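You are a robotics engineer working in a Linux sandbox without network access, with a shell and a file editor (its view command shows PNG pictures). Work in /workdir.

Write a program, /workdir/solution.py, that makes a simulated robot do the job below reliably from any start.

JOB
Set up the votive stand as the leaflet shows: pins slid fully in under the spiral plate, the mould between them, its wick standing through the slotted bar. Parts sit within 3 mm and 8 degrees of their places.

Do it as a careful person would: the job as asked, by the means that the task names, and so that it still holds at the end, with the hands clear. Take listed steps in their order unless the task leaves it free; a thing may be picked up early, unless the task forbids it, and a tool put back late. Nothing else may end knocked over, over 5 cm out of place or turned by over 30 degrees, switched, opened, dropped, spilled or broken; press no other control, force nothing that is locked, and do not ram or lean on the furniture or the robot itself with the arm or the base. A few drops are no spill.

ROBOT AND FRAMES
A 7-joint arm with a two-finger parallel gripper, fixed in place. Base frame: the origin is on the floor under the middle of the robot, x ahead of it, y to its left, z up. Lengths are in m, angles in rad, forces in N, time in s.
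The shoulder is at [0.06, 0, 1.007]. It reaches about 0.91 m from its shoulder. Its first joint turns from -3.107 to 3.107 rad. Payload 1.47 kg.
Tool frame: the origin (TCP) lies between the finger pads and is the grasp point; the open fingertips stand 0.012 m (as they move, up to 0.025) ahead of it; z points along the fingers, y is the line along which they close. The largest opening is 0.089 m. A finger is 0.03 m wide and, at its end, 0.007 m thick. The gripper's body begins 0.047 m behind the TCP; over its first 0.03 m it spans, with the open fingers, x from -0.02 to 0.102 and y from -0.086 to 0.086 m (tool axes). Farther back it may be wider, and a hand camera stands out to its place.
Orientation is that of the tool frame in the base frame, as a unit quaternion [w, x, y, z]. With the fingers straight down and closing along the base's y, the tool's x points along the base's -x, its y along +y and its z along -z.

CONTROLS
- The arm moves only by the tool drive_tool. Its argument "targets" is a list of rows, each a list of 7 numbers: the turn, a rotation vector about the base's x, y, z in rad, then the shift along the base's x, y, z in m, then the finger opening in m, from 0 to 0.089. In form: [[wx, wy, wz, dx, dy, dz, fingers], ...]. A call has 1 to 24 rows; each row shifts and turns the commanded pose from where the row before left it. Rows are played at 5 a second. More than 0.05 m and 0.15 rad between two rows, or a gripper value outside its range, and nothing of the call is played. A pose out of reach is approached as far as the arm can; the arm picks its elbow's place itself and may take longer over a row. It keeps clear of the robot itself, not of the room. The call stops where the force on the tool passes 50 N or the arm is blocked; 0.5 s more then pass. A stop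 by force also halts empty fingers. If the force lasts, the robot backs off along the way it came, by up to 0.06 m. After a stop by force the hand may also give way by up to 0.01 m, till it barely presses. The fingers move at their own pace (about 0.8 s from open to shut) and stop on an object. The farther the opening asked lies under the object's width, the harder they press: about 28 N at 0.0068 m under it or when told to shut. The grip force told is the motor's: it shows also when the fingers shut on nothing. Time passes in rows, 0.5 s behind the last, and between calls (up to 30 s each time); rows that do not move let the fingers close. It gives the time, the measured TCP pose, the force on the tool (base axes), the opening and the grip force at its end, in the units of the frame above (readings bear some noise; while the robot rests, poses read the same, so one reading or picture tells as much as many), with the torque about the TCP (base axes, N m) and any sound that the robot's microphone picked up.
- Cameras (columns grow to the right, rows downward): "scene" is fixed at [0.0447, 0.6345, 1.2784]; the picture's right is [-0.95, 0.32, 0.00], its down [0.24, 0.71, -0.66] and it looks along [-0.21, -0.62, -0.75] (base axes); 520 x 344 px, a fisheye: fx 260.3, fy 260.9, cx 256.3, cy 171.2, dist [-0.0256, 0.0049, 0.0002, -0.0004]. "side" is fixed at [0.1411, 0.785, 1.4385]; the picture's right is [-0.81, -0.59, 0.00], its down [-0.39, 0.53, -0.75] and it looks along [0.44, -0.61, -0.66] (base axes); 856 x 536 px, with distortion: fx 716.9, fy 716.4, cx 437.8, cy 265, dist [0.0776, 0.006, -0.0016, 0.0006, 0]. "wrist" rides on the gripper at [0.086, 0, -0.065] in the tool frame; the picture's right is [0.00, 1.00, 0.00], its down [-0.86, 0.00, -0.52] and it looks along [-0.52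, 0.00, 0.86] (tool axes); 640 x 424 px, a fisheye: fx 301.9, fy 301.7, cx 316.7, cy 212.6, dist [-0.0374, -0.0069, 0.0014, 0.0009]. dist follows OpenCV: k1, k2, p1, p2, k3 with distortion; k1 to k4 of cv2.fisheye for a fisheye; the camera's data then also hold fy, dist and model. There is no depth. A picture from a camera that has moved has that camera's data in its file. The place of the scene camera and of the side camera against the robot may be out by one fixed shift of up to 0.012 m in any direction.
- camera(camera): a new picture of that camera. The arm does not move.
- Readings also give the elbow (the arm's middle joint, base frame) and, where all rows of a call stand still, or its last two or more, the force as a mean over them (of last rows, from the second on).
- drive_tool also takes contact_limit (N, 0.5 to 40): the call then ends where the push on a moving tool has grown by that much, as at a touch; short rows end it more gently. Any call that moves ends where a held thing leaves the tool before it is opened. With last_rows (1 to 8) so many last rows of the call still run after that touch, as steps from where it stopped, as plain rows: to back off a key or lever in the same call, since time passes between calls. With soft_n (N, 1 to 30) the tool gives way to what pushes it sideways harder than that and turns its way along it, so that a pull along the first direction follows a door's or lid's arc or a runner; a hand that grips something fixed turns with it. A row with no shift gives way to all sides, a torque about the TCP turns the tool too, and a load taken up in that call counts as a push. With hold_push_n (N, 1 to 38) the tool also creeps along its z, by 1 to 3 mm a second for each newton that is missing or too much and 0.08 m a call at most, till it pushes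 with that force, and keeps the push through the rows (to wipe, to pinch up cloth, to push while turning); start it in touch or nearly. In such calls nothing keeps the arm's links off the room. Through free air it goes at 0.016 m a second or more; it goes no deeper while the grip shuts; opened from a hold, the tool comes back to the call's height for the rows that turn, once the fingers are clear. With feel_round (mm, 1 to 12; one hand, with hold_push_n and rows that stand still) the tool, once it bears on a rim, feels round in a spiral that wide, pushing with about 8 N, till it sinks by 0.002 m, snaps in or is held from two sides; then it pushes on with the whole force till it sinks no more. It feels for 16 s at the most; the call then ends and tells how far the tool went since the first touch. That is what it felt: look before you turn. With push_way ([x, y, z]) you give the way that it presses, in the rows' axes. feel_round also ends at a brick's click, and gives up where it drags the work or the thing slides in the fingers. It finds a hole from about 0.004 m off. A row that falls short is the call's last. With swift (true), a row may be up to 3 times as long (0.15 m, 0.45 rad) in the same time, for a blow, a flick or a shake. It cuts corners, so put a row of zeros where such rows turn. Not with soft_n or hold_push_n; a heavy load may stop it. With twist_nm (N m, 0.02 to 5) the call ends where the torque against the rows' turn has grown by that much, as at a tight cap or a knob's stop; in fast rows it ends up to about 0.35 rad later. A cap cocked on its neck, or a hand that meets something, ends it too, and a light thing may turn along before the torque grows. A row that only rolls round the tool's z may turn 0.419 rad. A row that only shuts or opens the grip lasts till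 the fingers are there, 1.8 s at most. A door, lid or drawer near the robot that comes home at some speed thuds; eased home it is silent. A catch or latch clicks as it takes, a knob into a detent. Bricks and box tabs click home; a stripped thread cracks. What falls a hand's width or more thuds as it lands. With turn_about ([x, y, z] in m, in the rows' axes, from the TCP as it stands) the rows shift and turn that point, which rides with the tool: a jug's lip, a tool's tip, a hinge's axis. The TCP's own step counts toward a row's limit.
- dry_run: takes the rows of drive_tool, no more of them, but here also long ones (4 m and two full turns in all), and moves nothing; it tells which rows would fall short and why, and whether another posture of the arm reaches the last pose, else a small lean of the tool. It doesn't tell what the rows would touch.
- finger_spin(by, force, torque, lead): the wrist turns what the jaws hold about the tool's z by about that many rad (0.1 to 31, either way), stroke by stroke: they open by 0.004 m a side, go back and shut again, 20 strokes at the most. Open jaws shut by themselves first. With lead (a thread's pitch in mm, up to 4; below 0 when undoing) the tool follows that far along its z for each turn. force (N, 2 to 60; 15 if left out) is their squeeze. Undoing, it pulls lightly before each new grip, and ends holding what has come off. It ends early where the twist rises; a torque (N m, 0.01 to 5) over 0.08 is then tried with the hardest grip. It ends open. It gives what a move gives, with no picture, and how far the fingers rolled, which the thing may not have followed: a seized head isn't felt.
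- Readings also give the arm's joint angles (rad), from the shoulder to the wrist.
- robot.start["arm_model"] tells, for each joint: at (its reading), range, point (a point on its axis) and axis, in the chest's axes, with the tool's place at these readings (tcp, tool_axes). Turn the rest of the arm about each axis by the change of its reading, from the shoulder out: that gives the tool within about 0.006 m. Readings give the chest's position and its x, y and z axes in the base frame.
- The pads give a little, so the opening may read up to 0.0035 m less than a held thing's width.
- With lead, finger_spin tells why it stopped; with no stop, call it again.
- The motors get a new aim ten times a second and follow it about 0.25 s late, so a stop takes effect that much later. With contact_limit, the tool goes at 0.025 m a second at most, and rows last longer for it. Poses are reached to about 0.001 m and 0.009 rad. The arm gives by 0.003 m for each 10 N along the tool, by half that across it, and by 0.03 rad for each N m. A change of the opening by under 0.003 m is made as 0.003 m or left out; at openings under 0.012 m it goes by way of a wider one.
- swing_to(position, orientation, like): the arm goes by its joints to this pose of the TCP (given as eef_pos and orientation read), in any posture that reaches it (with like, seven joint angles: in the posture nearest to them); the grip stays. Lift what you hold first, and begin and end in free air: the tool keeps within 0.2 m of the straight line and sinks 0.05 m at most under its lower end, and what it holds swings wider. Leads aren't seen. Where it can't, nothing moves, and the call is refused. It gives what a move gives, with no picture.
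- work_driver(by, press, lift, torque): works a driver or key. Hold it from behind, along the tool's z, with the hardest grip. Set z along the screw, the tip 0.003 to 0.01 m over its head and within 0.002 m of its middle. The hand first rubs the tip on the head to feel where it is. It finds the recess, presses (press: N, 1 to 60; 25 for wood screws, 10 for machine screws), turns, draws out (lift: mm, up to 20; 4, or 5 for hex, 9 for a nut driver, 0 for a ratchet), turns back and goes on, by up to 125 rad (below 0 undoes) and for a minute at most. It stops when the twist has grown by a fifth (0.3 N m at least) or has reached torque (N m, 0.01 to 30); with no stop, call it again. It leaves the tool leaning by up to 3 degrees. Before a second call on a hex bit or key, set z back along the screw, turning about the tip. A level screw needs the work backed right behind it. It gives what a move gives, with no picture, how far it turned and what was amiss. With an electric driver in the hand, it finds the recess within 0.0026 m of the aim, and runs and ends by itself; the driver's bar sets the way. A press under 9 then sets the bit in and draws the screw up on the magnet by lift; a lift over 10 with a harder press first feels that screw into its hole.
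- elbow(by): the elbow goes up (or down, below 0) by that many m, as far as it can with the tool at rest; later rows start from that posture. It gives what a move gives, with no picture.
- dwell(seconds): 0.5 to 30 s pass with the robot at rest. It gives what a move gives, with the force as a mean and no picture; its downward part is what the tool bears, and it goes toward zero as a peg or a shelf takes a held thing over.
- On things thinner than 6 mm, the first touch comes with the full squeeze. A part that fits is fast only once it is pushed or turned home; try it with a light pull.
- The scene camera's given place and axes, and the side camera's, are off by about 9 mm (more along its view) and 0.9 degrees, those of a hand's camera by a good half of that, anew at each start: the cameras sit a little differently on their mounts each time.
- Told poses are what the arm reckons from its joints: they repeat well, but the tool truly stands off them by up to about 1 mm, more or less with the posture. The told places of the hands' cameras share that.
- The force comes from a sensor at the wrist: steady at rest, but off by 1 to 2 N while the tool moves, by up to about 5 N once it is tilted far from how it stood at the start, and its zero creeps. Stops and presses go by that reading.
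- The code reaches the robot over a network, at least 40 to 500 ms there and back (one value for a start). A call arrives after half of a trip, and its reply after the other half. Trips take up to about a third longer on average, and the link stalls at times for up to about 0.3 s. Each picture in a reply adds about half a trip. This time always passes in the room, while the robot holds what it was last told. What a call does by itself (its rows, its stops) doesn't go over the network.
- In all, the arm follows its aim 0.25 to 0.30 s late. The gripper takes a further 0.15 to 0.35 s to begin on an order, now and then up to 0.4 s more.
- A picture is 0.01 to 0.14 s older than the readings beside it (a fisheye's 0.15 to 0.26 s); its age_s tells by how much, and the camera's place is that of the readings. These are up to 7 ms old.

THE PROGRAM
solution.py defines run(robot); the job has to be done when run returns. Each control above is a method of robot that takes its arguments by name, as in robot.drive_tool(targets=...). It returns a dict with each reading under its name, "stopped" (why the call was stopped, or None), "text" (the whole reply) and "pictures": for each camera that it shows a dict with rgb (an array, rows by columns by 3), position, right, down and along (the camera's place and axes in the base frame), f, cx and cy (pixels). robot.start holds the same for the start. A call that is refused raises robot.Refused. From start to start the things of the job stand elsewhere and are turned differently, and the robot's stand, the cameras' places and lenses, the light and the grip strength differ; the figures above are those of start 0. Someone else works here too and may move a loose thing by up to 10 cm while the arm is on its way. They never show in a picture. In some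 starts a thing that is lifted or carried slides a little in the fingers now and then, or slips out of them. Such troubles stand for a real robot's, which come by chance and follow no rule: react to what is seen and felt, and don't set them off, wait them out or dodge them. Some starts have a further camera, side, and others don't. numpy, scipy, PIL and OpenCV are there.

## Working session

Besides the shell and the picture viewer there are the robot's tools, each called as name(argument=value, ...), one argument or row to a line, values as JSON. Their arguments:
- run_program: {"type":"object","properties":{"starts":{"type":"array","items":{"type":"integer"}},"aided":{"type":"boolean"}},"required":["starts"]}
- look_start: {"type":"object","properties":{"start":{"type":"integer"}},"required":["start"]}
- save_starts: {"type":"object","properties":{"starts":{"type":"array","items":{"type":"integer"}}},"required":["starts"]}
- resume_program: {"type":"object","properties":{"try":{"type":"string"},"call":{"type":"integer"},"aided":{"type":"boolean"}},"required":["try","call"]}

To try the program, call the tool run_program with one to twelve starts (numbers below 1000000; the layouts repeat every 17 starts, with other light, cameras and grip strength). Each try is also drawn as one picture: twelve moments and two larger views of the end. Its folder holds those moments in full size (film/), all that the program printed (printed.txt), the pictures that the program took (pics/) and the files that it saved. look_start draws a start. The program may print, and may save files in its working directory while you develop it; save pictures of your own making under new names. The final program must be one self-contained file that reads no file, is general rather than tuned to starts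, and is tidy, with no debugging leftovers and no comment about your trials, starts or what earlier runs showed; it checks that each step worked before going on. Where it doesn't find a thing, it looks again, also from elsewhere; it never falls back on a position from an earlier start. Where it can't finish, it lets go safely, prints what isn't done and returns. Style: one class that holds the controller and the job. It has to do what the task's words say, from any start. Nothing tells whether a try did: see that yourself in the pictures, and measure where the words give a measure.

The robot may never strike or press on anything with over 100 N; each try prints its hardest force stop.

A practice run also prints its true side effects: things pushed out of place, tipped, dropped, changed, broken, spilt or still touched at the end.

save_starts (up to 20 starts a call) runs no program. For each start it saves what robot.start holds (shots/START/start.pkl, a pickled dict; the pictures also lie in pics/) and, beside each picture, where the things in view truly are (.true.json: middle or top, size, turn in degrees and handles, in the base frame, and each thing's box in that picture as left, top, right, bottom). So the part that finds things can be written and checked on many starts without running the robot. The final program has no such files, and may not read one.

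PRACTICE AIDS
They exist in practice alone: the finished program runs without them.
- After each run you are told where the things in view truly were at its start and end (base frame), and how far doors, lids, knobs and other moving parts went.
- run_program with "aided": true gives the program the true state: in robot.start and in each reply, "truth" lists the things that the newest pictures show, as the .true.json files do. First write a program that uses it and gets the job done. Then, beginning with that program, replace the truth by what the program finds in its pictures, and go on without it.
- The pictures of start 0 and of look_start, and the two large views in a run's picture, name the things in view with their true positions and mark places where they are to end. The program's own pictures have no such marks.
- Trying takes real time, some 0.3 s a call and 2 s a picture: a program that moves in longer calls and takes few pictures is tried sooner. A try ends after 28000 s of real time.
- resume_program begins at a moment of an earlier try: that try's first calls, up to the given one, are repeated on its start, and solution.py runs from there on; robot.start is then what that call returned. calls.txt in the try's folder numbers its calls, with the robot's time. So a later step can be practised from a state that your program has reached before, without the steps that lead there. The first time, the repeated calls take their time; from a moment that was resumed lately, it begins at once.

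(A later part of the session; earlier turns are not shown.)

```bash
cd /workdir && sed -n 1,420p dev/part2.py
```

```text
# ---------------------------------------------------------------- ways to hold things

def item_of(name, pose, stray=False):
    """A part somewhere; a stray is one that does not simply stand where the overviews find it."""
    return SimpleNamespace(name=name, pose=pose, stray=stray)


def solid_of(item):
    return placed(item.pose, PARTS[item.name].solid)


def middle_of(item):
    return apply(item.pose, [0, 0, PARTS[item.name].middle])


def viewpoint(target, away, heading, pitch):
    """The tool pose from which the camera looks at a point."""
    tool = frame(yaw=heading) @ pitched(pitch)
    return frame(*(target - apply(tool, CAMERA_SEAT + away * CAMERA_AXIS))) @ tool


def proper_grasps(item):
    """The tool poses, in a part's own frame, with which it can be fitted; each with its turn and a cost."""
    part = PARTS[item.name]
    turns = range(0, 360, 15 if item.name in ("pin", "mould") else 180)
    pitches = {"plate": (0, 10, 20), "wick": (15, 25), "bar": (0,)}.get(item.name, (0, 10, 20, 30, 40))
    for turn, pitch in itertools.product(turns, pitches):
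        behind = part.depth * np.cos(np.radians(pitch)) - fingertip(part.width)
        aside = pitch / 3 - 7 if item.name == "pin" else 0      # brings a pin's foot into the camera's view
        yield (part.pinch @ frame(yaw=turn) @ pitched(pitch) @ frame(aside, 0, behind), turn,
               pitch / 5 + (20 if item.name == "plate" and turn else 0))


def rescue_grasps(item):
    """Tool poses in a lying part's frame that straddle its long axis, a pad's corner first; each with a cost."""
    part = PARTS[item.name]
    axis, origin = (item.pose[:3, 0], middle_of(item)) if item.name == "bar" else item.pose[:3, 2:].T
    for (along, bite), turn, pitch in itertools.product(part.holds, (0, 180), (-30, -15, 0, 15, 30)):
        inset = bite / np.abs([np.cos(np.radians(pitch)), np.sin(np.radians(pitch))]).sum()
        grasp = (inv(item.pose) @ frame(*(origin + along * axis), bearing(axis) + turn) @ pitched(pitch)
                 @ frame(np.sign(pitch) * (15 - inset), 0, inset - fingertip(part.width)))
        on_shaft = item.name == "pin" and along > 6
        if not (on_shaft and clearance(placed(grasp, finger_boxes(part.width)), [FOOT]) < 0.5):
            yield grasp, abs(pitch) / 10 + 3 * max(0, 3 - bite)


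def pinched(name, pose):
    """A part's pose in the tool frame once the pads have pressed it to their middle and square to them."""
    patch = pose @ PARTS[name].pinch
    across = patch[:3, :2] @ patch[1, :2] if name in ("pin", "mould") else patch[:3, 1] * patch[1, 1]
    square = turned(patch, np.degrees(np.cross(unit(across), [0, 1, 0])))
    return frame(y=-patch[1, 3]) @ square @ inv(PARTS[name].pinch)


def resting(name, grasp):
    """How a part held by a grasp is best set on a table, upright or else flat: a cost and the tool's pose."""
    part, options = PARTS[name], [(np.inf, None)]
    for pitch, roll in itertools.product(np.arange(-30, 61, 2.5), (0, 35, -35) if name == "bar" else (0,)):
        tool = offset([0, 0, 0, roll, 0, 0]) @ pitched(pitch)
        item = item_of(name, tool @ inv(grasp))
        tool = frame(*-middle_of(item)[:2], -heights(solid_of(item))[0]) @ tool
        lean = lean_of(item.pose)
        if heights(placed(tool, hand_boxes(part.gape)))[0] > 1.5:
            options.append(((lean / 3 if lean < part.steady else 40 + abs(lean - 92)) + abs(pitch) / 6, tool))
    return min(options, key=lambda option: option[0])


# ---------------------------------------------------------------- the robot at work

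STEPS = {"first pin": "pin", "second pin": "pin", "third pin": "pin", "fourth pin": "pin",
         "plate": "plate", "mould": "mould", "wick": "wick", "bar": "bar"}
PLACES = {**{step: frame(yaw=yaw) @ frame(PIN_HOME, 0, SLOT_FLOOR) for step, yaw in zip(STEPS, (0, 90, 270, 180))},
          "plate": frame(z=BASE_TOP), "mould": frame(z=BASE_TOP + PLATE_THICKNESS),
          "wick": frame(z=BASE_TOP + PLATE_THICKNESS + MOULD_FLOOR),
          "bar": frame(z=BASE_TOP + PLATE_THICKNESS + MOULD_HEIGHT)}
LAYERS = {name: layer for layer, name in enumerate(PARTS)}
BASE_SOLID = drum(64, 0, SLOT_FLOOR) + drum(12, 0, 15) + [box((-25, -25, 0), (25, 25, BASE_TOP))] + [
    box((*low, 0), (*high, BASE_TOP), yaw + turn) for yaw in (0, 90, 180, 270) for low, high, turn in
    (((7, 7), (60, 28), 0), ((7, -28), (60, -7), 0), ((56, -20), (64, 20), 0), ((30, -20), (64, 20), 45))]
FIXTURES = {"wick": [box((-27, -17, -WICK_REST), (27, 17, 9))],
            "bar": [box((side * 24, -14, -BAR_REST), (side * 38, 14, 0)) for side in (1, -1)]}
AROUND = ((0, 0), (1, 0), (-1, 0), (0, 1), (0, -1))
OVERVIEWS = (((-100, -70), (-100, 150)), ((-180, 250), (-180, -170)), ((-20, -170), (-20, 40), (-20, 250)))
HOME = viewpoint([520, 230, BENCH], 350, 0, 20)


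class VotiveStand:
    """The arm's controller and the job. A move that goes wrong raises RuntimeError and is made good later."""

    def __init__(self, robot):
        self.robot = robot
        self.opening = 22.0
        self.mount = np.eye(4)      # the camera's true pose in the frame that it is told to have
        self.base = None
        self.leaflet = []
        self.fixtures = {}          # boxes round the wick's holder and the bar's rest
        self.loose = []             # the parts that wait to be fitted
        self.lost = []              # parts that have to be searched for, each where it was last
        self.built = {}             # step -> the part on the stand
        self.held = None            # the part in the fingers, with its pose in the tool frame
        self.calibrated = False
        self.checked = True         # the stand has been looked over since it was last worked on
        self.setbacks = 0           # since the last part was fitted
        self.random = np.random.default_rng(0)
        self.note(robot.start)

    # ------------------------------------------------------------ moving

    def note(self, reading):
        """Takes in a reading, and notices a part that has slipped from the fingers."""
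        self.width = 1000 * reading["grip_width"]
        self.joints = reading["joint angles"]
        self.tool = frame(*(1000 * np.array(reading["eef_pos"])))
        self.tool[:3, :3] = Rotation.from_quat(np.roll(reading["orientation"], -1)).as_matrix()
        held = self.held
        if held and ("left the tool" in (reading.get("stopped") or "")
                     or self.width < max(held.width - 2, held.width / 2)):
            self.held = None
            self.lost.append(item_of(held.name, self.tool @ held.pose))
            raise RuntimeError(f"the {held.name} slipped from the fingers")

    def follow(self, poses, **limits):
        """Plays tool poses that lie a row apart; returns why the arm stopped before their end, if it did."""
        for first in range(0, len(poses), 24):
            rows, at = [], self.tool
            for pose in poses[first:first + 24]:
                turn = np.round(np.radians(turn_between(at, pose)), 4)
                shift = np.round(pose[:3, 3] - at[:3, 3], 1)
                rows.append([*turn.tolist(), *(shift / 1000).tolist(), self.opening / 1000])
                at = turned(frame(*shift) @ at, np.degrees(turn))
            reading = self.robot.drive_tool(targets=rows, **limits)
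            self.note(reading)
            if reading["stopped"] or distance(self.tool, at) > 9:
                return reading["stopped"] or "fell short"
        return None

    def drive(self, goal, pace=40.0, via=(), **limits):
        """Moves in straight lines to a tool pose, by whole millimetres; tells whether a touch ended the move.

        Where the arm is held up otherwise, it backs off along the way it came.
        """
        goal = frame(*(np.round(goal[:3, 3] - self.tool[:3, 3]) - (goal - self.tool)[:3, 3])) @ goal
        poses = [pose for start, end in itertools.pairwise([self.tool, *via, goal]) for pose in route(start, end, pace)]
        start, stopped = self.tool, self.follow(poses, **limits)
        if stopped == "fell short" or (stopped and not limits):
            passed = [start, *poses[:np.argmin([distance(self.tool, pose) for pose in poses])]]
            self.follow(route(self.tool, passed[-1], pace) + passed[-2:-7:-1])
            raise RuntimeError(f"the arm {stopped}")
        return bool(stopped)

    def shift(self, way, pace=20.0, **limits):
        return self.drive(frame(*way) @ self.tool, pace, **limits)

    def set_fingers(self, opening):
        self.opening = opening
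        self.note(self.robot.drive_tool(targets=[[0.0] * 6 + [opening / 1000]] * 2))

    def settle(self, goal, keys, slack):
        """Brings some points of the tool frame to where they are in the goal pose.

        The arm only stops on a grid, so slight leans make up for the fractions of a millimetre.
        slack tells how much less an error counts along the hand's heading, across it and in height.
        """
        wanted, axes = apply(goal, keys), frame(yaw=yaw_of(goal))[:3, :3]

        def misfit(tool):
            return np.sqrt(np.mean(np.sum(((apply(tool, keys) - wanted) @ axes / slack) ** 2, 1))
                           + 0.02 * np.sum(turn_between(tool, goal) ** 2))

        for attempt in range(12):
            options = []
            for extra in itertools.product((-1, 0, 1), repeat=3):
                turn = TURN_STEP * (np.round(turn_between(self.tool, goal) / TURN_STEP) + extra)
                tool = turned(self.tool, turn)
                options.append(frame(*np.round((wanted - apply(tool, keys)).mean(0))) @ tool)
            best = min(options, key=misfit)
            if misfit(self.tool) < max(0.25, misfit(best) + 0.05) + 0.03 * attempt:
                return
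            self.drive(best, 10.0)
        if misfit(self.tool) > 2:
            raise RuntimeError("the arm does not get to its goal")

    def obstacles(self, but=None):
        """Boxes round all that stands on the bench."""
        boxes = self.leaflet + sum(self.fixtures.values(), [])
        if self.base is not None:
            boxes = boxes + placed(self.base, BASE_SOLID)
        return boxes + [solid for item in [*self.loose, *self.built.values()] if item is not but
                        for solid in solid_of(item)]

    def bench(self):
        top = BENCH if self.base is None else self.base[2, 3]
        return box((-2000, -2000, top - 500), (2000, 2000, top))

    def room(self, tool, opening, obstacles):
        """The gap that the hand and its load leave to some obstacles."""
        load = solid_of(self.held) if self.held else []
        return clearance(placed(tool, hand_boxes(opening) + load), obstacles)

    def travel(self, goal):
        """Goes up, across and down. An empty hand stays high; a load is kept low and taken round tall things."""
        pace, gap = (14.0, 14.0 if self.held.name == "plate" else 8.0) if self.held else (36.0, 25.0)
        opening, obstacles = max(self.width, self.opening), self.obstacles() + [self.bench()]
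        straight = [self.tool, *route(self.tool, goal, pace)]
        ends = self.tool[2, 3], goal[2, 3]
        sideways = np.cross([0, 0, 1], (goal - self.tool)[:3, 3])
        options = []
        for bulge in (0, 0.2, -0.2, 0.4, -0.4) if self.held else (0,):
            path = [frame(*(bulge * np.sin(t) * sideways)) @ pose
                    for pose, t in zip(straight, np.linspace(0, np.pi, len(straight)))]
            levels = np.full(len(path), min(ends) if self.held else max(min(ends), BENCH + 140))
            for k, pose in enumerate(path):
                while (free := self.room(drawn_in(at_height(pose, levels[k])), opening, obstacles)) < gap:
                    levels[k] += np.clip(gap - free, 1, 6)
            steps = np.r_[ends[0], np.maximum(levels[:-1], levels[1:]), ends[1]]
            steps = np.minimum(np.maximum.accumulate(steps), np.maximum.accumulate(steps[::-1])[::-1])
            stairs = [at_height(pose, level) for k, pose in enumerate(path) for level in dict.fromkeys(steps[k:k + 2])
                      if bulge or not self.held or abs(steps[k + 1] - steps[k]) > 0.5]
            if not bulge or all(map(in_reach, stairs)):
                options.append((steps.mean() + 12 * abs(bulge), [drawn_in(pose) for pose in stairs]))
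        self.drive(goal, 1.7 * pace if self.held else 40.0, min(options, key=lambda option: option[0])[1])

    def unfold(self):
        """Goes high over the bench and swings the elbow up and the wrist to the middle of its range."""
        self.travel(frame(*HOME[:3, 3], azimuth(HOME) - azimuth(self.tool)) @ frame(*-self.tool[:3, 3]) @ self.tool)
        turn = np.radians(azimuth(HOME))
        with contextlib.suppress(self.robot.Refused):
            self.note(self.robot.swing_to(
                position=(HOME[:3, 3] / 1000).tolist(),
                orientation=np.roll(Rotation.from_matrix(HOME[:3, :3]).as_quat(), 1).tolist(),
                like=[turn, 0.0, 0.0, 2.2, 0.0, 0.7, turn]))

    def contorted(self, limit):
        """Whether the upper arm or the forearm is rolled beyond a limit (in rad), or the wrist bent backwards."""
        return max(abs(self.joints[2]), abs(self.joints[4]) / 1.3) > limit or self.joints[5] < 0

    # ------------------------------------------------------------ seeing

    def look(self):
        self.note(self.robot.dwell(seconds=0.5))
        picture = self.robot.camera(camera="wrist")["pictures"]["wrist"]
        return make_view(picture, self.tool, self.width, self.mount)

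    def look_from(self, tool):
        self.travel(tool)
        return self.look()

    def look_round(self, spot, turns):
        """Close pictures of a place from several sides, as far as there is room for the hand."""
        views, vary = [], self.random.uniform(-20, 20) if self.setbacks > 1 else 0
        for turn in sorted(turns, reverse=twist(self.tool) > 0):
            tools = [viewpoint(spot, away, bearing(spot - SHOULDER) + turn + vary, pitch)
                     for away, pitch in ((200, 0), (240, 0), (200, 20), (240, 20), (280, 31), (340, 45))]
            tools = [tool for tool in tools if in_reach(tool) and self.room(tool, self.opening, self.obstacles()) > 25]
            views += [self.look_from(tool) for tool in tools[:1]]
        if not views:
            raise RuntimeError("there is no room for a close look")
        return views

    def overview(self, shifts, pitch=20):
        """Pictures of the bench from high above some places round the base."""
        views = []
        for x, y in shifts:
            tool = drawn_in(viewpoint(self.base[:3, 3] + [x, y, 0], 350, 0, pitch))
            self.travel(tool)
            if self.contorted(0.9):     # the calibration holds best while the elbow stays up
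                self.unfold()
                self.travel(tool)
            views.append(self.look())
        return views

    def find_base(self):
        self.unfold()
        for x, y in ((570, 230), (570, 0), (570, 430), (570, -200), (680, 200), (450, 200)):
            view = self.look_from(viewpoint([x, y, BENCH], 350, 0, 36))
            for guess in candidates("base", bench_map(view, BENCH + BASE_TOP, [])):
                pose, _ = locate([view], "base", frame(z=BENCH) @ guess, 10)
                fitted, support = refine([view], "base", pose, [3, 3, 8, 0, 0, 3])
                if support > 0.6:
                    self.base = fitted @ frame(yaw=-90 * np.round((yaw_of(fitted) + 90) / 90))
                    return
        raise RuntimeError("the base is not in sight")

    def calibrate(self):
        """Finds how the camera sits on the hand, and the base's true pose, from all sides of the base."""
        views = self.overview(((-60, -70), (-60, 150)), 36)
        self.leaflet = find_leaflet(views, self.base)
        vary = self.random.uniform(-30, 30) if self.setbacks else 0
        for turn, pitch in ((0, 31), (100, 31), (100, 0), (0, 0), (-100, 0), (-100, 31)):
            tool = viewpoint(self.base[:3, 3], 235, azimuth(self.base) + turn + vary, pitch)
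            if in_reach(tool) and self.room(tool, self.opening, self.obstacles()) > 25:
                views.append(self.look_from(tool))
        seen = []
        for view in views:
            pose, _ = search([view], "base", [self.base], 18, 1.5)
            pose, support = refine([view], "base", pose, [5, 5, 8, 1, 1, 3])
            if support > 0.6:
                seen.append((view, find_edges(view, "base", pose, [], 1.5)[0]))
        if len(seen) < 5:
            raise RuntimeError("the base is too unclear to calibrate on")

        def errors(v):
            base, mount = self.base @ frame(*v[6:10]), offset(v[:6])
            return np.concatenate([edge_errors(view, edges, base, view.told @ mount) for view, edges in seen]) + v[10]

        values = np.zeros(11)
        for scale in (20, 2, 0.5):
            values = solve(errors, values, [5, 5, 5, 1, 1, 1, 10, 10, 10, 3, 0.2], scale)
        if np.median(np.abs(errors(values))) > 0.6:
            raise RuntimeError("the pictures of the base disagree")
        self.mount, self.base = offset(values[:6]), self.base @ frame(*values[6:10])
        for view in views:
            view.pose = view.told @ self.mount
        self.leaflet = find_leaflet(views[:2], self.base)
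        self.calibrated = True

    def find_loose(self, views, name, count):
        """The likeliest upright parts of one kind that the views show beside all that is known."""
        bench = self.base[2, 3]
        charts, levels, radius = {
            "pin": ([5], [0], 6), "plate": ([5], [0], 10), "mould": ([25], [0], 10),
            "wick": ([11, 42], [WICK_REST, 0], 28), "bar": ([12], [BAR_REST, 0], 12)}[name]
        found = []
        for view, chart in itertools.product(views, charts):
            for guess in candidates(name, bench_map(view, bench + chart, self.leaflet)):
                if apart(guess, self.base) > 400 or any(apart(guess, pose) < 15 for pose, _ in found):
                    continue
                pose, support = max((locate(views, name, frame(z=bench + level) @ guess, radius, self.leaflet)
                                     for level in levels), key=lambda fit: fit[1])
                if name == "pin" and clearance(solid_of(item_of(name, pose)), self.obstacles()) < -2:
                    continue
                if support > 0.5 and all(apart(pose, other) > 12 for other, _ in found):
                    found.append((pose, support + likeness(views, name, pose) / 2))
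        found = [fit for fit in found if fit[1] > 0.8]
        return [item_of(name, pose) for pose, _ in sorted(found, key=lambda fit: -fit[1])[:count]]

    def unaccounted(self, name):
        """How many parts of one kind are neither on the stand nor known to lie somewhere."""
        return list(STEPS.values()).count(name) - sum(item.name == name for item in [*self.loose, *self.built.values()])

    def survey(self):
        """Finds the parts that are still to be fitted, looking from more places while one is missing."""
        views = []
        for shifts in OVERVIEWS:
            views += self.overview(shifts)
            self.loose = [item for item in self.loose if item.stray]
            for name in filter(self.unaccounted, reversed(PARTS)):
                items = self.find_loose(views, name, self.unaccounted(name))
                self.loose += items
                if items and name in FIXTURES and items[0].pose[2, 3] > self.base[2, 3] + 1:
                    self.fixtures.setdefault(name, placed(items[0].pose, FIXTURES[name]))
            if not any(map(self.unaccounted, PARTS)):
                return
        for name in filter(self.unaccounted, PARTS):
            low, high = self.base[:3, 3] + [[-290, -380, 0], [260, 360, 2 * PARTS[name].middle + 25]]
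            self.seek(item_of(name, hunt(views, name, low, high, self.obstacles())[0]))

    def seek(self, item):
        """Searches round the place where a part was last, and takes note of it in whatever way it lies."""
        name, spot = item.name, middle_of(item)
        reach, level, top = (70, 15, 60) if name == "pin" else (115, 35, 112)
        self.set_fingers(max(self.width, PARTS[name].gape))
        for _ in range(3):
            spot[2] = self.base[2, 3]
            views = self.look_round(spot + [0, 0, level], (-140, -70, 0, 70, 140))
            pose, trust = hunt(views, name, spot - [reach, reach, 0], spot + [reach, reach, top], self.obstacles())
            item = item_of(name, pose, stray=True)
            if trust < 0.3 or norm((middle_of(item) - spot)[:2]) < reach - 40:
                break
            spot = middle_of(item)
        if trust > 0.55:
            self.loose.append(item)

    def sight(self, item, views):
        """Takes a closer look at a part that is about to be picked up."""
        screens = self.obstacles(but=item)
        if item.stray:
            look = "pin" if item.name == "pin" and lean_of(item.pose) < 15 else look_of("stray", item.name)
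            pose, support = refine(views, look, item.pose, [0.7, 0.7, 0.7, 1, 1, 1], screens, reaches=(3, 1.5))
        else:
            screens = screens if item.name == "pin" else self.leaflet
            pose, _ = search(views, item.name, [item.pose], 6, 1, screens)
            pose, support = refine(views, item.name, pose, [2, 2, 0, 0, 0, 8 * (item.name != "mould")], screens)
        if support < (0.15 if item.stray else 0.5):
            raise RuntimeError(f"the {item.name} is no longer where it was")
        item.pose = pose

    def track(self, view):
        """Measures how the held part lies in the fingers, where its weight may have drawn it down."""
        held, part = self.held, PARTS[self.held.name]
        held.pose = pinched(held.name, held.pose)
        axes = frame(*(self.tool @ held.pose @ part.pinch)[:3, 3], yaw_of(self.tool))
        local, best = inv(axes) @ self.tool @ held.pose, (0.0, None)
        spread = np.multiply(part.slides, [0.3, 1, 6, 1, 1, 1] if held.seen else 1)
        swings = (0, 5, -5, 10, -10, 15, -15) if held.name == "plate" else (0,)
        for sink, swing in itertools.product(range(0, 16, 3), swings):
            start = axes @ offset([0, 0, -sink, 0, swing, 0])
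            pose, support = refine([view], look_of("held", held.name), start @ local, spread, (), start, (6, 3, 1.5))
            aside = apply(inv(start), (pose @ part.pinch)[:3, 3])[0] if held.name in ("pin", "wick") else 0
            doubt = (aside / 4) ** 2 + (0.15 + 0.01 * sink + 0.005 * abs(swing) if sink or swing else 0)
            best = max(best, (support - doubt, pose), key=lambda fit: fit[0])
            if best[0] > 0.7:
                break
        if best[0] > 0.35:
            held.pose, held.seen = inv(self.tool) @ best[1], True
        elif held.name not in ("pin", "wick"):      # the feet of these two are not always to be seen
            raise RuntimeError(f"the {held.name} is not in the fingers as it was taken")

    def misplacement(self, step, item):
        """How far a part is from the place of a step, as a share of what is tolerated."""
        part, local = PARTS[item.name], inv(self.base @ PLACES[step]) @ item.pose
        shift = norm((apply(local, [0, 0, part.middle]) - [0, 0, part.middle]) * [1, 1, 0.7])
        angle = np.hypot(lean_of(local), wrap(yaw_of(local), part.period) if part.period else 0)
        return max(shift / (1.5 if item.name == "pin" else 2.5), angle / 6.5)

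    def inspect(self):
        """Looks the stand over. What is out of place, and all that rests on it, has to be fitted again."""
        views = self.look_round(self.base[:3, 3] + [0, 0, 25], (-115, 0, 115))
```

```bash
cd /workdir && sed -n 374,455p dev/part1.py
```

```text
        stuff={"black": lattice((-5, 0, 5), (-5, 0, 5), (1.5, 4.5)),
               "metal": lattice((-1.6, 1.6), (-1.6, 1.6), range(9, 31, 4))},
        middle=16.0, period=90, steady=15, keys=circle(6.5, 0, 4), width=8.0, gape=22.0, shut=0.0,
        pinch=frame(z=23), depth=9.0, slides=[1, 0.25, 0.3, 0.3, 1, 4],
        holds=[(22, 3), (28.5, 2.7), (24, 1.5), (3, 1), (3, -2)]),
    "plate": SimpleNamespace(
        solid=drum(58, 0, PLATE_THICKNESS) + [TAB],
        stuff={"orange": np.vstack([circle(16, 3, 8), circle(55, 3, 20),
                                    apply(TAB[0], lattice((-8, 0, 9), [0], (-10, 0, 10)))])},
        middle=3.0, period=360, steady=30, keys=circle(PIN_HOME, 0, 4), width=10.0, gape=24.0, shut=2.0,
        pinch=TAB[0] @ frame(z=4.5, yaw=180), depth=8.5, slides=[1, 1, 1, 1, 2, 1], holds=[]),
    "mould": SimpleNamespace(
        solid=drum(27, 0, MOULD_FLOOR) + [box((21, -11.2, 0), (27, 11.2, MOULD_HEIGHT), yaw) for yaw in range(0, 360, 45)],
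        stuff={"pink": np.vstack([circle(25.5, z, 16) for z in (1.5, 48.5)])},
        middle=25.0, period=0, steady=20, keys=circle(8, 0, 4), width=50.0, gape=70.0, shut=46.0,
        pinch=frame(z=41), depth=9.0, slides=[1, 0.6, 1, 0.5, 1, 0], holds=[(12, 12), (25, 12), (38, 12), (25, 5)]),
    "wick": SimpleNamespace(
        solid=drum(9, 0, 1) + [CLAMP, BLADE],
        stuff={"brown": lattice((-5, 5), [0], np.linspace(9, 77, 14)),
               "grey": np.vstack([lattice((-5, 0, 5), [0], (3, 5.5)), circle(7, 0.5, 8)])},
        middle=39.0, period=180, steady=15, keys=circle(9, 0, 4), width=1.4, gape=24.0, shut=0.0,
        pinch=frame(z=69), depth=9.0, slides=[1, 0.4, 0.3, 0.5, 1, 0.5],
        holds=[(along, bite) for along in (10, 22, 36, 50, 68) for bite in (3.5, 2)]),
    "bar": SimpleNamespace(
        solid=[BAR], stuff={"blue": lattice(np.linspace(-44, 44, 8), (-7, 7), (1, 6))},
        middle=3.5, period=180, steady=56, keys=circle(7, 0, 2), width=16.0, gape=28.0, shut=0.0,
        pinch=frame(z=4.75), depth=2.25, slides=[1, 0.6, 1, 1, 2, 1],
        holds=[(along, -2) for along in (0, -28, 28)]),
}


# ---------------------------------------------------------------- pictures

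def make_view(picture, tool, opening, mount):
    """A picture of the hand camera, balanced on the grey bench and split into hues."""
    rgb = cv2.GaussianBlur(picture["rgb"].astype(np.float32), (0, 0), 0.6)
    sample = rgb[20:-60:4, 70:-70:4].reshape(-1, 3) + 1
    sample = sample[sample.sum(1) > np.percentile(sample.sum(1), 40)]
    tints = sample / sample.mean(1, keepdims=True)
    grey = np.ones(3)
    for spread in (0.25, 0.12, 0.06):
        misfit = np.abs(tints - grey).max(1)
        bench = misfit <= max(spread, np.percentile(misfit, 10))
        grey = np.median(tints[bench], 0)
    rgb /= grey * np.median(sample[bench].mean(1))
    red, green, blue = cv2.split(rgb)
    light, orange, pink = (red + green + blue) / 3, red - blue, red + blue - 2 * green
    told = np.eye(4)
    told[:3, :3] = Rotation.from_matrix(
        np.array([picture["right"], picture["down"], picture["along"]]).T).as_matrix()
    told[:3, 3] = 1000 * np.array(picture["position"])
    return SimpleNamespace(
        hues={"dark": -light, "orange": orange, "blue": -orange, "pink": pink, "green": -pink,
              "any": cv2.merge([light / 4.6, orange / 2.5, pink / 4])},
        told=told, pose=told @ mount, tool=tool, fingers=placed(tool, finger_boxes(opening)),
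        focal=np.array([picture["f"], picture["fy"]]), centre=np.array([picture["cx"], picture["cy"]]),
        lens=np.array(picture["dist"]), size=np.array(rgb.shape[1::-1]))


def project(view, points, pose=None):
    """Pixels of base-frame points in the fisheye picture."""
    pose = view.pose if pose is None else pose
    local = (points - pose[:3, 3]) @ pose[:3, :3]
    angle = np.arctan2(norm(local[..., :2], axis=-1), local[..., 2])[..., None]
    bent = angle * np.polyval([*view.lens[3::-1], 1.0], np.minimum(angle, 1.3) ** 2)
    return unit(local[..., :2]) * bent * view.focal + view.centre


def shown(view, points, screens=()):
    """Which points lie in the picture and are covered by neither the fingers nor the screens."""
    pixels = project(view, points)
    framed = ((pixels > 5) & (pixels < view.size - [5, 28])).all(-1)
    framed &= norm(pixels - view.centre, axis=-1) < view.focal[0]
    grown = [(middle, half + 0.7) for middle, half in [*view.fingers, *screens]]
    return framed & ~hidden(view.pose[:3, 3], points, grown)


def lookup(image, pixels):
    flat = pixels.reshape(len(pixels), -1, 2).astype(np.float32)
    return cv2.remap(image, flat, None, cv2.INTER_CUBIC).reshape(pixels.shape[:-1] + image.shape[2:])
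```

```bash
cd /workdir && sed -n 420,690p dev/part2.py; cat dev/debug.py; cat dev/build.sh dev/log.sh
```

```text
        views = self.look_round(self.base[:3, 3] + [0, 0, 25], (-115, 0, 115))
        faults = {}
        for step, item in self.built.items():
            if item.name == "pin" and "plate" in self.built:        # the plate's slots keep the pins in place
                continue
            spread = [1.5, 0.3, 0.2, 0, 0, 1] if item.name == "pin" else [2, 2, 0.7, 2, 2, 3 * (item.name != "mould")]
            pose, support = refine(views, item.name, self.base @ PLACES[step], spread, self.obstacles(but=item),
                                   reaches=(6, 3, 1.5))
            if support < 0.5 or self.misplacement(step, item_of(item.name, pose)) > 1:
                faults[step] = item
            else:
                item.pose = pose
        self.lost += [self.built.pop(step) for step in faults]
        self.checked = True

    # ------------------------------------------------------------ taking

    def effort(self, tool, opening, obstacles):
        """The cost of working at a tool pose; infinite where the arm or the hand cannot be."""
        if not (tool[2, 2] < -0.6 and in_reach(tool) and in_reach(frame(z=70) @ tool)):
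            return np.inf
        gap = min(self.room(tool, opening, obstacles), 2 * self.room(tool, opening, [self.bench()]))
        if gap < 1:
            return np.inf
        return 40 / min(gap + 1, 15) + (twist(tool) / 130) ** 4 + 3 * self.setbacks * self.random.random()

    def plan_fitting(self, item, step):
        """How to hold a part, and which of the equal turns of its place to bring it to; None if there is no way."""
        part, obstacles, best = PARTS[item.name], self.obstacles(but=item), (np.inf, None)
        for grasp, turn, cost in proper_grasps(item) if lean_of(item.pose) < 40 else ():
            cost += self.effort(item.pose @ grasp, part.gape, obstacles)
            for spin in range(0, 360, part.period or 15) if cost < best[0] else ():
                askew = abs(wrap(turn + spin, 180)) if item.name == "pin" else 0
                tool = self.base @ PLACES[step] @ frame(yaw=spin) @ grasp
                total = cost + askew / 3 + abs(twist(tool) - twist(item.pose @ grasp)) / 30
                if askew <= 45 and total < best[0]:
                    total += self.effort(tool, part.gape, obstacles)
                    best = min(best, (total, (grasp, spin)), key=lambda option: option[0])
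        return best[1]

    def plan_rescue(self, item):
        """How to hold a part so that it can be stood, or at least laid, on the free bench."""
        obstacles, best = self.obstacles(but=item), (np.inf, None)
        grasps = [(grasp, cost) for grasp, _, cost in proper_grasps(item)]
        for grasp, cost in grasps + (list(rescue_grasps(item)) if lean_of(item.pose) > 20 else []):
            cost += self.effort(item.pose @ grasp, PARTS[item.name].gape, obstacles)
            if cost < best[0]:
                best = min(best, (cost + resting(item.name, grasp)[0], grasp), key=lambda option: option[0])
        if best[1] is None:
            raise RuntimeError(f"there is no room to take the {item.name}")
        return best[1]

    def take(self, item, grasp):
        """Picks a part up, looking at it again on the way down. Until it is held it counts as lost."""
        part, tool = PARTS[item.name], item.pose @ grasp
        above = min(45, heights(solid_of(item))[1] - heights(placed(tool, finger_boxes(part.gape)))[0] + 4)
        up = way_out(tool)
        self.set_fingers(part.gape)
        self.lost.append(item)
        views = self.look_round(middle_of(item), (-45, 45)) if item.name == "wick" else []
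        self.sight(item, views + [self.look_from(frame(*((above + 28) * up)) @ tool)])
        self.drive(frame(*((above + 4) * up)) @ item.pose @ grasp, 15.0)
        self.sight(item, views + [self.look()])
        self.settle(frame(*(above * up)) @ item.pose @ grasp, [[0, 0, fingertip(part.width)]], (2, 1.5, 5))
        goal = (item.pose @ grasp)[2, 3]
        if self.shift((goal - self.tool[2, 3]) / up[2] * up, 3.0, contact_limit=4):
            if self.tool[2, 3] > goal + 2.5:
                raise RuntimeError(f"the fingers met something at the {item.name}")
            self.shift(up)
        self.set_fingers(part.shut)
        if not part.shut + 0.6 < self.width < part.gape - 2:
            raise RuntimeError(f"the fingers missed the {item.name}")
        self.lost.pop()
        self.loose = [other for other in self.loose if other is not item]
        self.held = SimpleNamespace(name=item.name, pose=inv(self.tool) @ item.pose, width=self.width, seen=False)
        self.checked = False
        self.shift([0, 0, 18 if item.name == "wick" else 9], 5.0)

    # ------------------------------------------------------------ putting

    def hover(self, pose):
        """Holds the part at a pose, as exactly as the arm can. A long way down is felt for."""
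        keys = apply(self.held.pose, PARTS[self.held.name].keys)
        goal, drop = pose @ inv(self.held.pose), self.over(pose)
        if drop > 6:
            self.drive(frame(z=drop) @ goal, 10.0)
            if self.shift([0, 0, -drop], 4.0, contact_limit=4):
                self.shift([0, 0, 3])
                goal = at_height(goal, self.tool[2, 3])
        self.settle(goal, keys, (3.0 if self.held.name == "pin" else 1.0, 1.0, 5.0))

    def over(self, seat):
        """How high the held part is over a pose."""
        return (self.tool @ self.held.pose - seat)[2, 3]

    def let_go(self):
        """Opens the fingers and draws them clear; returns the part as it was left."""
        item = item_of(self.held.name, self.tool @ self.held.pose)
        self.held = None
        self.set_fingers(PARTS[item.name].gape)
        self.shift(35 * way_out(self.tool), 8.0)
        return item

    def approach(self, seat, height):
        """Carries the part to a height over its seat; returns the seat as seen from there.

        Seeing the stand and the part in one picture takes out the arm's error in that posture.
        """
        self.travel(frame(z=height) @ seat @ inv(self.held.pose))
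        view = self.look()
        self.track(view)
        anchor = self.built.get("plate", item_of("base", self.base))
        screens = placed(self.tool, solid_of(self.held))
        screens += [solid for item in self.built.values() if item is not anchor for solid in solid_of(item)]
        seen, support = refine([view], anchor.name, anchor.pose, [1, 1, 0, 0, 0, 0.3], screens, reaches=(3, 1.5))
        return seen @ inv(anchor.pose) @ seat if support > 0.4 else seat

    def feel_in(self, seat, height, shifts, force, within):
        """Lowers the part from a height onto its seat, trying it a little aside while it stops too high."""
        for x, y in shifts:
            self.hover(seat @ frame(x, y, height))
            if self.shift([0, 0, -8 - self.over(seat)], 1.0, contact_limit=force) and self.over(seat) < within:
                return True
            self.shift([0, 0, max(2, height - self.over(seat))], 5.0)
            self.track(self.look())
        return False

    def put_pin(self, seat, spin):
        """Sets a pin into its slot a little way out, then slides it in to the slot's end."""
        seat = self.approach(seat @ frame(4, yaw=spin), 13)
        outward = (seat @ frame(yaw=-spin))[:3, 0]
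        shifts = [apply(frame(yaw=-spin), [0, aside, 0])[:2] for aside in (0, 0.6, -0.6, 1.2, -1.2)]
        return self.feel_in(seat, 10, shifts, 2.5, 5.0) and self.shift(-11 * outward, 0.5, contact_limit=3)

    def put_plate(self, seat, spin):
        seat = self.approach(seat @ frame(yaw=spin - 1), 39)
        return self.feel_in(seat, 29, AROUND, 3.0, 3.5)

    def put_mould(self, seat, spin):
        seat = self.approach(seat @ frame(yaw=spin), 30)
        return self.feel_in(seat, 24, AROUND, 3.0, 6.0)

    def put_wick(self, seat, spin):
        """Stands the wick in the recess of the mould's floor."""
        seat = self.approach(frame(*(self.built["mould"].pose - seat)[:2, 3]) @ seat @ frame(yaw=spin), 54)
        self.hover(frame(z=12) @ seat)
        self.track(self.look())
        return self.feel_in(seat, 7, AROUND[:3], 2.0, 1.4) or self.feel_in(seat, 8, AROUND[:1], 2.0, 7.0)

    def put_bar(self, seat, spin):
        """Threads the bar's slot over the top of the wick."""
        top = self.built["wick"].pose @ frame(z=WICK_HEIGHT - 5)
        seat = frame(*top[:2, 3], seat[2, 3], yaw_of(seat) + wrap(yaw_of(top) - yaw_of(seat), 180) + spin)
        seat = self.approach(seat, 44)
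        return self.feel_in(seat, 39, [(0, 0), (0, 0.8), (0, -0.8), (1.5, 0), (-1.5, 0)], 1.5, 5.0)

    def set_down(self):
        """Puts the held part on a free spot of the bench, upright if the grasp allows."""
        cost, rest = resting(self.held.name, inv(self.held.pose))
        obstacles, options = self.obstacles(), []
        for spot in lattice(range(-180, 31, 30), range(-210, 181, 30), [0]) + self.base[:3, 3] if cost < np.inf else ():
            for turn in (-90, -45, 45, 90):
                tool = frame(*spot, bearing(spot - SHOULDER) + turn) @ rest
                if in_reach(tool, 40) and in_reach(frame(z=70) @ tool):
                    gap = min(clearance(placed(tool, solid_of(self.held)), obstacles), 50)
                    if gap > 15 and self.room(tool, self.width, obstacles) > 15:
                        remote = max(0, norm((spot - SHOULDER)[:2]) - 520)
                        way = apart(tool, self.tool) / 8 + abs(turn - twist(self.tool)) / 20
                        options.append((way + remote / 2 - gap / 2 + 3 * self.setbacks * self.random.random(), tool))
        if options:
            self.travel(frame(z=12) @ min(options, key=lambda option: option[0])[1])
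        self.shift([0, 0, self.base[2, 3] - 10 - heights(placed(self.tool, solid_of(self.held)))[0]], 2.0,
                   contact_limit=3)
        self.lost.append(self.let_go())

    # ------------------------------------------------------------ the job

    def fit(self, step, item, grasp, spin):
        self.take(item, grasp)
        if abs(self.width - PARTS[item.name].width) > 2.5:
            raise RuntimeError(f"the {item.name} is askew in the fingers")
        self.track(self.look())
        if not getattr(self, "put_" + item.name)(self.base @ PLACES[step], spin):
            raise RuntimeError(f"the {item.name} does not go into its place")
        self.let_go()
        self.built[step] = item_of(item.name, self.base @ PLACES[step])
        self.setbacks = 0

    def missing(self):
        return [step for step in STEPS if step not in self.built]

    def on_stand(self):
        """The loose parts that lie on the stand or against it, from the lowest layer up."""
        zone = placed(self.base, drum(64, 0, 200))
        return sorted((item for item in self.loose if item.stray and clearance(solid_of(item), zone) < 0),
                      key=lambda item: LAYERS[item.name])

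    def build(self):
        """Works towards the first step that is not done."""
        step = self.missing()[0]
        name = STEPS[step]
        for later in [later for later in self.built if LAYERS[STEPS[later]] > LAYERS[name]]:
            self.loose.append(item_of(STEPS[later], self.built.pop(later).pose, stray=True))
        if not self.on_stand():
            self.survey()
        waiting = sorted((item for item in self.loose if item.name == name), key=lambda it: -apart(it.pose, self.base))
        if not self.on_stand() + waiting:
            raise RuntimeError(f"no {name} is in sight")
        item = (self.on_stand() or waiting)[-1]
        plan = item.name == name and len(self.on_stand()) < 2 and self.plan_fitting(item, step)
        if plan:
            self.fit(step, item, *plan)
        else:
            self.take(item, self.plan_rescue(item))

    def advance(self):
        """Makes the move that the state of things calls for."""
        if self.contorted(1.5) and not self.held:
            self.unfold()
        if not self.calibrated:
            self.find_base()
            self.calibrate()
        elif self.held:
            self.set_down()
        elif self.lost:
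            item = self.lost.pop()
            self.loose = [other for other in self.loose if other is not item]
            self.seek(item)
            for step, item in itertools.product(self.missing(), self.on_stand()):
                if item.name == STEPS[step] and self.misplacement(step, item) < 1:
                    self.loose = [other for other in self.loose if other is not item]
                    self.built[step] = item
        elif self.built and not self.checked and not self.on_stand():
            self.inspect()
        else:
            self.build()

    def withdraw(self):
        """Leaves nothing in the fingers and takes the hand away from the work."""
        if self.held:
            self.set_down()
        self.set_fingers(max(self.width, 40.0))
        self.travel(HOME)

    def run(self):
        for _ in range(120):
            if self.setbacks > 10 or (self.checked and not self.missing()):
                break
            try:
                self.advance()
            except (RuntimeError, self.robot.Refused) as trouble:
                self.setbacks += 1
                print(f"Setback: {trouble}.")
        for _ in range(3):
            try:
                self.withdraw()
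                break
            except (RuntimeError, self.robot.Refused) as trouble:
                print(f"Setback: {trouble}.")
        print(f"Not done: {', '.join(self.missing())}." if self.missing() else "The votive stand is set up.")


def run(robot):
    VotiveStand(robot).run()


# ================================================================ DEV ONLY
import pickle as _pk, time as _tm, traceback as _tb, functools as _ft, copy as _cp
_S = SimpleNamespace(n=0, job=None, depth=0, reading={'time': 0}, odds={}, budget=None, rng=None, events=[], left=99, truth=None, rows=45, calls=0, j3=0)
def _p(pose):
    if pose is None: return 'None'
    return f"({pose[0,3]:.1f},{pose[1,3]:.1f},{pose[2,3]:.1f} y{yaw_of(pose):.1f} l{lean_of(pose):.1f})"
def _t(tool): return f"({tool[0,3]:.1f},{tool[1,3]:.1f},{tool[2,3]:.1f} h{yaw_of(tool):.1f} p{np.degrees(np.arcsin(tool[2,0])):.1f} r{np.degrees(np.arcsin(tool[2,1])):.1f})"
def _log(*a): print(f"[{_S.reading['time']:6.1f}|{_S.calls}]", *a)
class _Proxy:
    def __init__(s, robot): s.r = robot; s.start = robot.start; s.Refused = robot.Refused
    def __getattr__(s, name):
        def call(**k):
            job, fake = _S.job, False
            if name == 'drive_tool' and job.held and _S.budget is not None:
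                rows = k['targets']
                if _S.budget < len(rows):
                    rows = [list(r) for r in rows[:_S.budget + 2]]
                    wide = (PARTS[job.held.name].gape + 8) / 1000
                    for r in rows[_S.budget:]: r[6] = wide
                    k = dict(targets=(rows + [[0] * 6 + [wide]] * 2)[:24]); fake = True; _S.budget = None; _S.left -= 1
                else: _S.budget -= len(rows)
            o = getattr(s.r, name)(**k); _S.calls += 1
            if 'time' in o and 'eef_pos' in o: _S.reading = o; _S.j3 = max(_S.j3, abs(o['joint angles'][2]))
            if 'left the tool' in (o.get('stopped') or '') and not fake: _S.events.append('REAL-SLIP ' + (job.held.name if job.held else '?'))
            if fake: o = dict(o, stopped='left the tool (injected)'); _S.events.append('inject ' + job.held.name); _log('INJECT', job.held.name)
            return o
        return call
def _dlook(self):
    self.note(self.robot.dwell(seconds=0.5))
    o = self.robot.camera(camera="wrist"); picture = o["pictures"]["wrist"]
    _S.n += 1; _S.truth = o.get('truth')
    _pk.dump(dict(picture=picture, tool=self.tool, width=self.width, truth=o.get('truth'), calls=_S.calls, state={k: v for k, v in vars(self).items() if k not in ('robot',)}), open(f'v{_S.n:03d}.pkl', 'wb'))
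    _log('look', _S.n, _t(self.tool), 'w %.1f' % self.width, 'J', np.round(_S.reading['joint angles'], 1).tolist())
    v = make_view(picture, self.tool, self.width, self.mount); v.n = _S.n
    return v
VotiveStand.look = _dlook
_refine, _hunt = refine, hunt
def refine(views, name, pose, *a, **k):
    r = _refine(views, name, pose, *a, **k)
    if _S.depth == 0: _log('   refine', name, [getattr(v, 'n', 0) for v in views], _p(pose), '->', _p(r[0]), 'support %.2f' % r[1])
    return r
_TN = {'pin': 'sliding pin', 'plate': 'spiral plate', 'mould': 'votive mould', 'wick': 'short wooden wick', 'bar': 'slotted bar'}
def hunt(views, name, low, high, screens):
    _S.depth += 1; t = _tm.process_time()
    try: r = _hunt(views, name, low, high, screens)
    finally: _S.depth -= 1
    c = apply(r[0], [0, 0, PARTS[name].middle]); T = [x for x in _S.truth or [] if x['name'] == _TN[name]]
    T = min(T, key=lambda x: norm(1000 * np.array(x['centre']) - c), default=None)
    _log('HUNT', name, [v.n for v in views], np.round(low).tolist(), np.round(high).tolist(), '->', _p(r[0]), 'trust %.2f' % r[1], T and f"err {np.round(c - 1000 * np.array(T['centre']), 1)} tilt {T['tilt']}", 'cpu %.0f' % (_tm.process_time() - t))
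    _S.events.append(f"hunt {name} l{lean_of(r[0]):.0f} z{r[0][2,3]-_S.job.base[2,3]:.0f} t{r[1]:.2f}")
    return r
def _wrap(name, show, quiet=False):
    f = getattr(VotiveStand, name)
    @_ft.wraps(f)
    def g(self, *a, **k):
        _S.depth += quiet; t = _tm.process_time()
        try: r = f(self, *a, **k)
        except RuntimeError as e:
            if name == 'advance': _log('!!', e); _S.events.append('!' + str(e)[:60])
            raise
        finally: _S.depth -= quiet
        m = show(self, r, *a, **k)
        if m is not None: _log(name, m, '(cpu %.1f)' % (_tm.process_time() - t) if _tm.process_time() - t > 1.5 else '')
        return r
    setattr(VotiveStand, name, g)
_take = VotiveStand.take
def _dtake(self, item, grasp):
    _log('TAKE', item.name, _p(item.pose), 'stray' if item.stray else '', 'tool', _t(item.pose @ grasp))
    _S.budget = int(_S.rng.integers(0, _S.rows)) if _S.left > 0 and _S.rng.random() < _S.odds.get(item.name, 0) * (0.15 if item.stray else 1) else None
    return _take(self, item, grasp)
VotiveStand.take = _dtake
_wrap('advance', lambda s, r: None)
_wrap('drive', lambda s, r, goal, pace=40, via=(), **k: f"{k} -> {_t(s.tool)} miss {np.round(s.tool[:3,3]-goal[:3,3],1)} {(_S.reading['stopped'] or '')[:17]} F {_S.reading['ft_force']} w {s.width:.1f} {_S.reading.get('sound','')}" if k or norm(s.tool[:3,3]-goal[:3,3]) > 3 else None)
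_wrap('settle', lambda s, r, goal, keys, *a: f"miss {np.round((apply(s.tool,keys)-apply(goal,keys)).mean(0),2)} turn {np.round(turn_between(goal,s.tool),2)}")
_wrap('set_fingers', lambda s, r, o: f"{o} -> {s.width:.1f} force {_S.reading['gripper_force']} F {_S.reading['ft_force']}")
_wrap('calibrate', lambda s, r: f"mount {np.round(s.mount[:3,3],2)} {np.round(turn_between(np.eye(4),s.mount),2)} base {_p(s.base)}")
_wrap('find_loose', lambda s, r, *a: None, True)
_wrap('survey', lambda s, r, *a: ' '.join(i.name + _p(i.pose) for i in s.loose))
_wrap('plan_fitting', lambda s, r, item, step: f"{step} " + (f"place {_t(s.base@PLACES[step]@frame(yaw=r[1])@r[0])}" if r else 'NONE'))
_wrap('plan_rescue', lambda s, r, item: (lambda c: f"rest cost {c[0]:.1f} {_t(c[1])} lean {lean_of(c[1]@inv(r)):.1f}")(resting(item.name, r)))
_wrap('feel_in', lambda s, r, seat, *a: f"{r} over {s.over(seat):.2f}")
_wrap('inspect', lambda s, r: (s.lost and _S.events.append('faults ' + ','.join(i.name for i in s.lost))) or ' '.join(f"{k}:{s.misplacement(k, i):.2f}" for k, i in s.built.items()) + f" FAULTS {[i.name for i in s.lost]}" * bool(s.lost))
_wrap('set_down', lambda s, r: _S.events.append('down') or _p(s.lost[-1].pose) + f" joints {_S.reading['joint angles']}")
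_wrap('fit', lambda s, r, step, *a: _S.events.append('+' + step.split()[0]) or step)
def run(robot):
    _S.rng = np.random.default_rng(int(abs(robot.start['pictures']['wrist']['f']) * 1000) + _SEED)
    _S.job = job = VotiveStand(_Proxy(robot))
    if robot.start['time'] > 1:
        import glob as _g, os as _os
        _S.rng = np.random.default_rng()
        for f in _g.glob('/workdir/dev/resume/*.pkl'):
            d = _pk.load(open(f, 'rb'))
            if norm(d['tool'] - job.tool) < 0.05 and abs(d['picture']['f'] - robot.start['pictures']['wrist']['f']) < 1e-6:
                vars(job).update(d['state']); print('RESUMED', f); break
        else: print('NO STATE'); return
    try: job.run()
    except Exception: print(_tb.format_exc()[-900:])
    print(' ' * 1900)
    _S.events.append('maxj3 %.1f' % _S.j3)
    _S.events = [e for k, e in enumerate(_S.events) if k < 2 or not e == _S.events[k - 1] == _S.events[k - 2]]
    print('EVENTS', ' | '.join(_S.events)); print('missing', job.missing(), 'cpu %.0f' % _tm.process_time())
_SEED = 0
#!/bin/sh
cd /workdir
if [ "$1" = final ]; then cat dev/part1.py dev/part2.py > solution.py; else cat dev/part1.py dev/part2.py dev/debug.py $1 > solution.py; fi
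python3 -c "import solution" && echo built
#!/bin/sh
# log.sh dir from to : compact log between two robot times
awk -v a=$2 -v b=$3 '{t=substr($0,2,6)+0} /^\[/ && t>=a && t<=b {if(/   refine/){c++; if(c>1) next} else c=0; if(/ look / && !L) {l=$0; next}; if(l&&0){print l; l=""}; print}' L=$4 /workdir/runs/$1/printed.txt | sed 's/  */ /g' | cut -c1-${5:-190}
```

```bash
cd /workdir && grep -n "HUNT\|survey\|!!\|TAKE\|EVENTS" runs/017_start9/printed.txt | cut -c1-330 | head -40
```

```text
23:[  58.2|35] survey bar(722.7,-34.9,730.7 y90.2 l0.0) wick(723.0,74.9,718.7 y95.6 l0.0) mould(817.7,351.3,718.7 y71.6 l0.0) plate(484.7,127.5,718.7 y-80.1 l0.0) pin(710.0,380.8,718.7 y133.4 l0.0) pin(515.4,380.0,718.7 y-119.4 l0.0) pin(571.3,353.9,718.7 y168.7 l0.0) pin(631.1,347.1,718.7 y153.0 l0.0) (cpu 2.9)
25:[  58.2|35] TAKE pin (631.1,347.1,718.7 y153.0 l0.0)  tool (628.0,340.8,757.4 h63.0 p0.0 r0.0)
36:[  79.8|50] !! the pin slipped from the fingers
44:[ 106.9|66] HUNT pin [15, 16, 17, 18, 19] [562.0, 209.0, 719.0] [702.0, 349.0, 779.0] -> (572.2,353.3,720.0 y76.6 l4.2) trust 0.99 err [-0.9 -0.1 -0.1] tilt 0 cpu 3
50:[ 133.1|81] HUNT pin [20, 21, 22, 23, 24] [501.0, 284.0, 719.0] [641.0, 424.0, 779.0] -> (634.9,325.4,720.1 y59.6 l1.1) trust 0.97 err [-0.3  0.7  0.1] tilt 0 cpu 3
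56:[ 158.4|96] HUNT pin [25, 26, 27, 28, 29] [565.0, 256.0, 719.0] [705.0, 396.0, 779.0] -> (709.6,380.2,720.1 y44.1 l1.1) trust 1.00 err [-0.1  0.2  0.1] tilt 0 cpu 3
59:[ 177.5|105] survey pin(709.6,380.2,720.1 y44.1 l1.1) bar(723.0,-35.0,730.7 y90.3 l0.0) wick(722.6,75.2,722.7 y92.1 l0.0) mould(817.6,351.0,718.7 y71.1 l0.0) plate(484.8,127.4,718.7 y-79.8 l0.0) pin(515.5,379.9,718.7 y-119.1 l0.0) pin(571.3,353.8,718.7 y168.3 l0.0) pin(634.9,325.6,718.7 y149.3 l0.0) (cpu 2.2)
61:[ 177.5|105] TAKE pin (634.9,325.6,718.7 y149.3 l0.0)  tool (640.9,322.0,757.4 h149.3 p0.0 r0.0)
93:[ 241.2|142] survey pin(709.6,380.2,720.1 y44.1 l1.1) bar(722.6,-34.9,730.7 y90.2 l0.0) wick(722.2,75.6,722.7 y92.2 l0.0) mould(817.3,351.2,718.7 y71.6 l0.0) plate(484.7,127.7,718.7 y-80.3 l0.0) pin(515.3,380.3,718.7 y-116.6 l0.0) pin(571.3,353.9,718.7 y167.8 l0.0) (cpu 2.3)
95:[ 241.2|142] TAKE pin (571.3,353.9,718.7 y167.8 l0.0)  tool (578.1,352.5,757.4 h167.8 p0.0 r0.0)
123:[ 307.8|183] survey pin(709.6,380.2,720.1 y44.1 l1.1) bar(722.8,-35.2,730.7 y90.2 l0.0) wick(722.3,75.4,722.7 y92.7 l0.0) mould(817.5,350.9,718.7 y71.6 l0.0) plate(484.8,127.4,718.7 y-80.1 l0.0) pin(515.5,379.9,718.7 y152.9 l0.0) (cpu 2.2)
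125:[ 307.8|183] TAKE pin (709.6,380.2,720.1 y44.1 l1.1) stray tool (705.8,375.6,758.2 h43.9 p9.4 r-0.9)
154:[ 376.9|224] survey bar(722.7,-34.9,730.7 y90.1 l0.0) wick(722.2,75.5,722.7 y92.3 l0.0) mould(817.3,351.1,718.7 y71.6 l0.0) plate(484.6,127.7,718.7 y-80.1 l0.0) pin(515.2,380.2,718.7 y-118.2 l0.0) (cpu 2.4)
156:[ 376.9|224] TAKE pin (515.2,380.2,718.7 y-118.2 l0.0)  tool (509.1,383.5,757.4 h-28.2 p0.0 r0.0)
191:[ 438.4|261] survey bar(722.7,-35.2,730.7 y90.3 l0.0) wick(722.2,75.4,722.7 y92.3 l0.0) mould(817.4,351.1,718.7 y71.6 l0.0) plate(484.6,127.5,718.7 y-80.4 l0.0) (cpu 1.7)
193:[ 438.4|261] TAKE plate (484.6,127.5,718.7 y-80.4 l0.0)  tool (478.0,63.9,752.5 h84.1 p0.0 r0.0)
220:[ 504.0|300] survey bar(722.4,-35.3,730.7 y90.2 l0.0) wick(722.8,74.7,718.7 y95.0 l0.0) mould(817.2,351.0,718.7 y71.6 l0.0) 
222:[ 504.0|300] TAKE mould (817.2,351.0,718.7 y71.6 l0.0)  tool (810.5,347.7,772.5 h26.6 p30.0 r0.0)
249:[ 573.1|341] survey bar(722.9,-35.4,730.7 y90.1 l0.0) wick(722.6,75.1,722.7 y91.6 l0.0) 
251:[ 573.1|341] TAKE wick (722.6,75.1,722.7 y91.6 l0.0)  tool (722.8,71.1,806.8 h91.6 p15.0 r0.0)
285:[ 656.6|401] survey bar(722.8,-35.0,730.7 y90.2 l0.0) 
287:[ 656.6|401] TAKE bar (722.8,-35.0,730.7 y90.2 l0.0)  tool (722.8,-35.0,758.2 h90.2 p0.0 r0.0)
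317:EVENTS REAL-SLIP pin | !the pin slipped from the fingers | hunt pin l4 z1 t0.99 | hunt pin l1 z1 t0.97 | hunt pin l1 z1 t1.00 | +first | +second | +third | +fourth | +plate | +mould | +wick | +bar | maxj3 1.8
```

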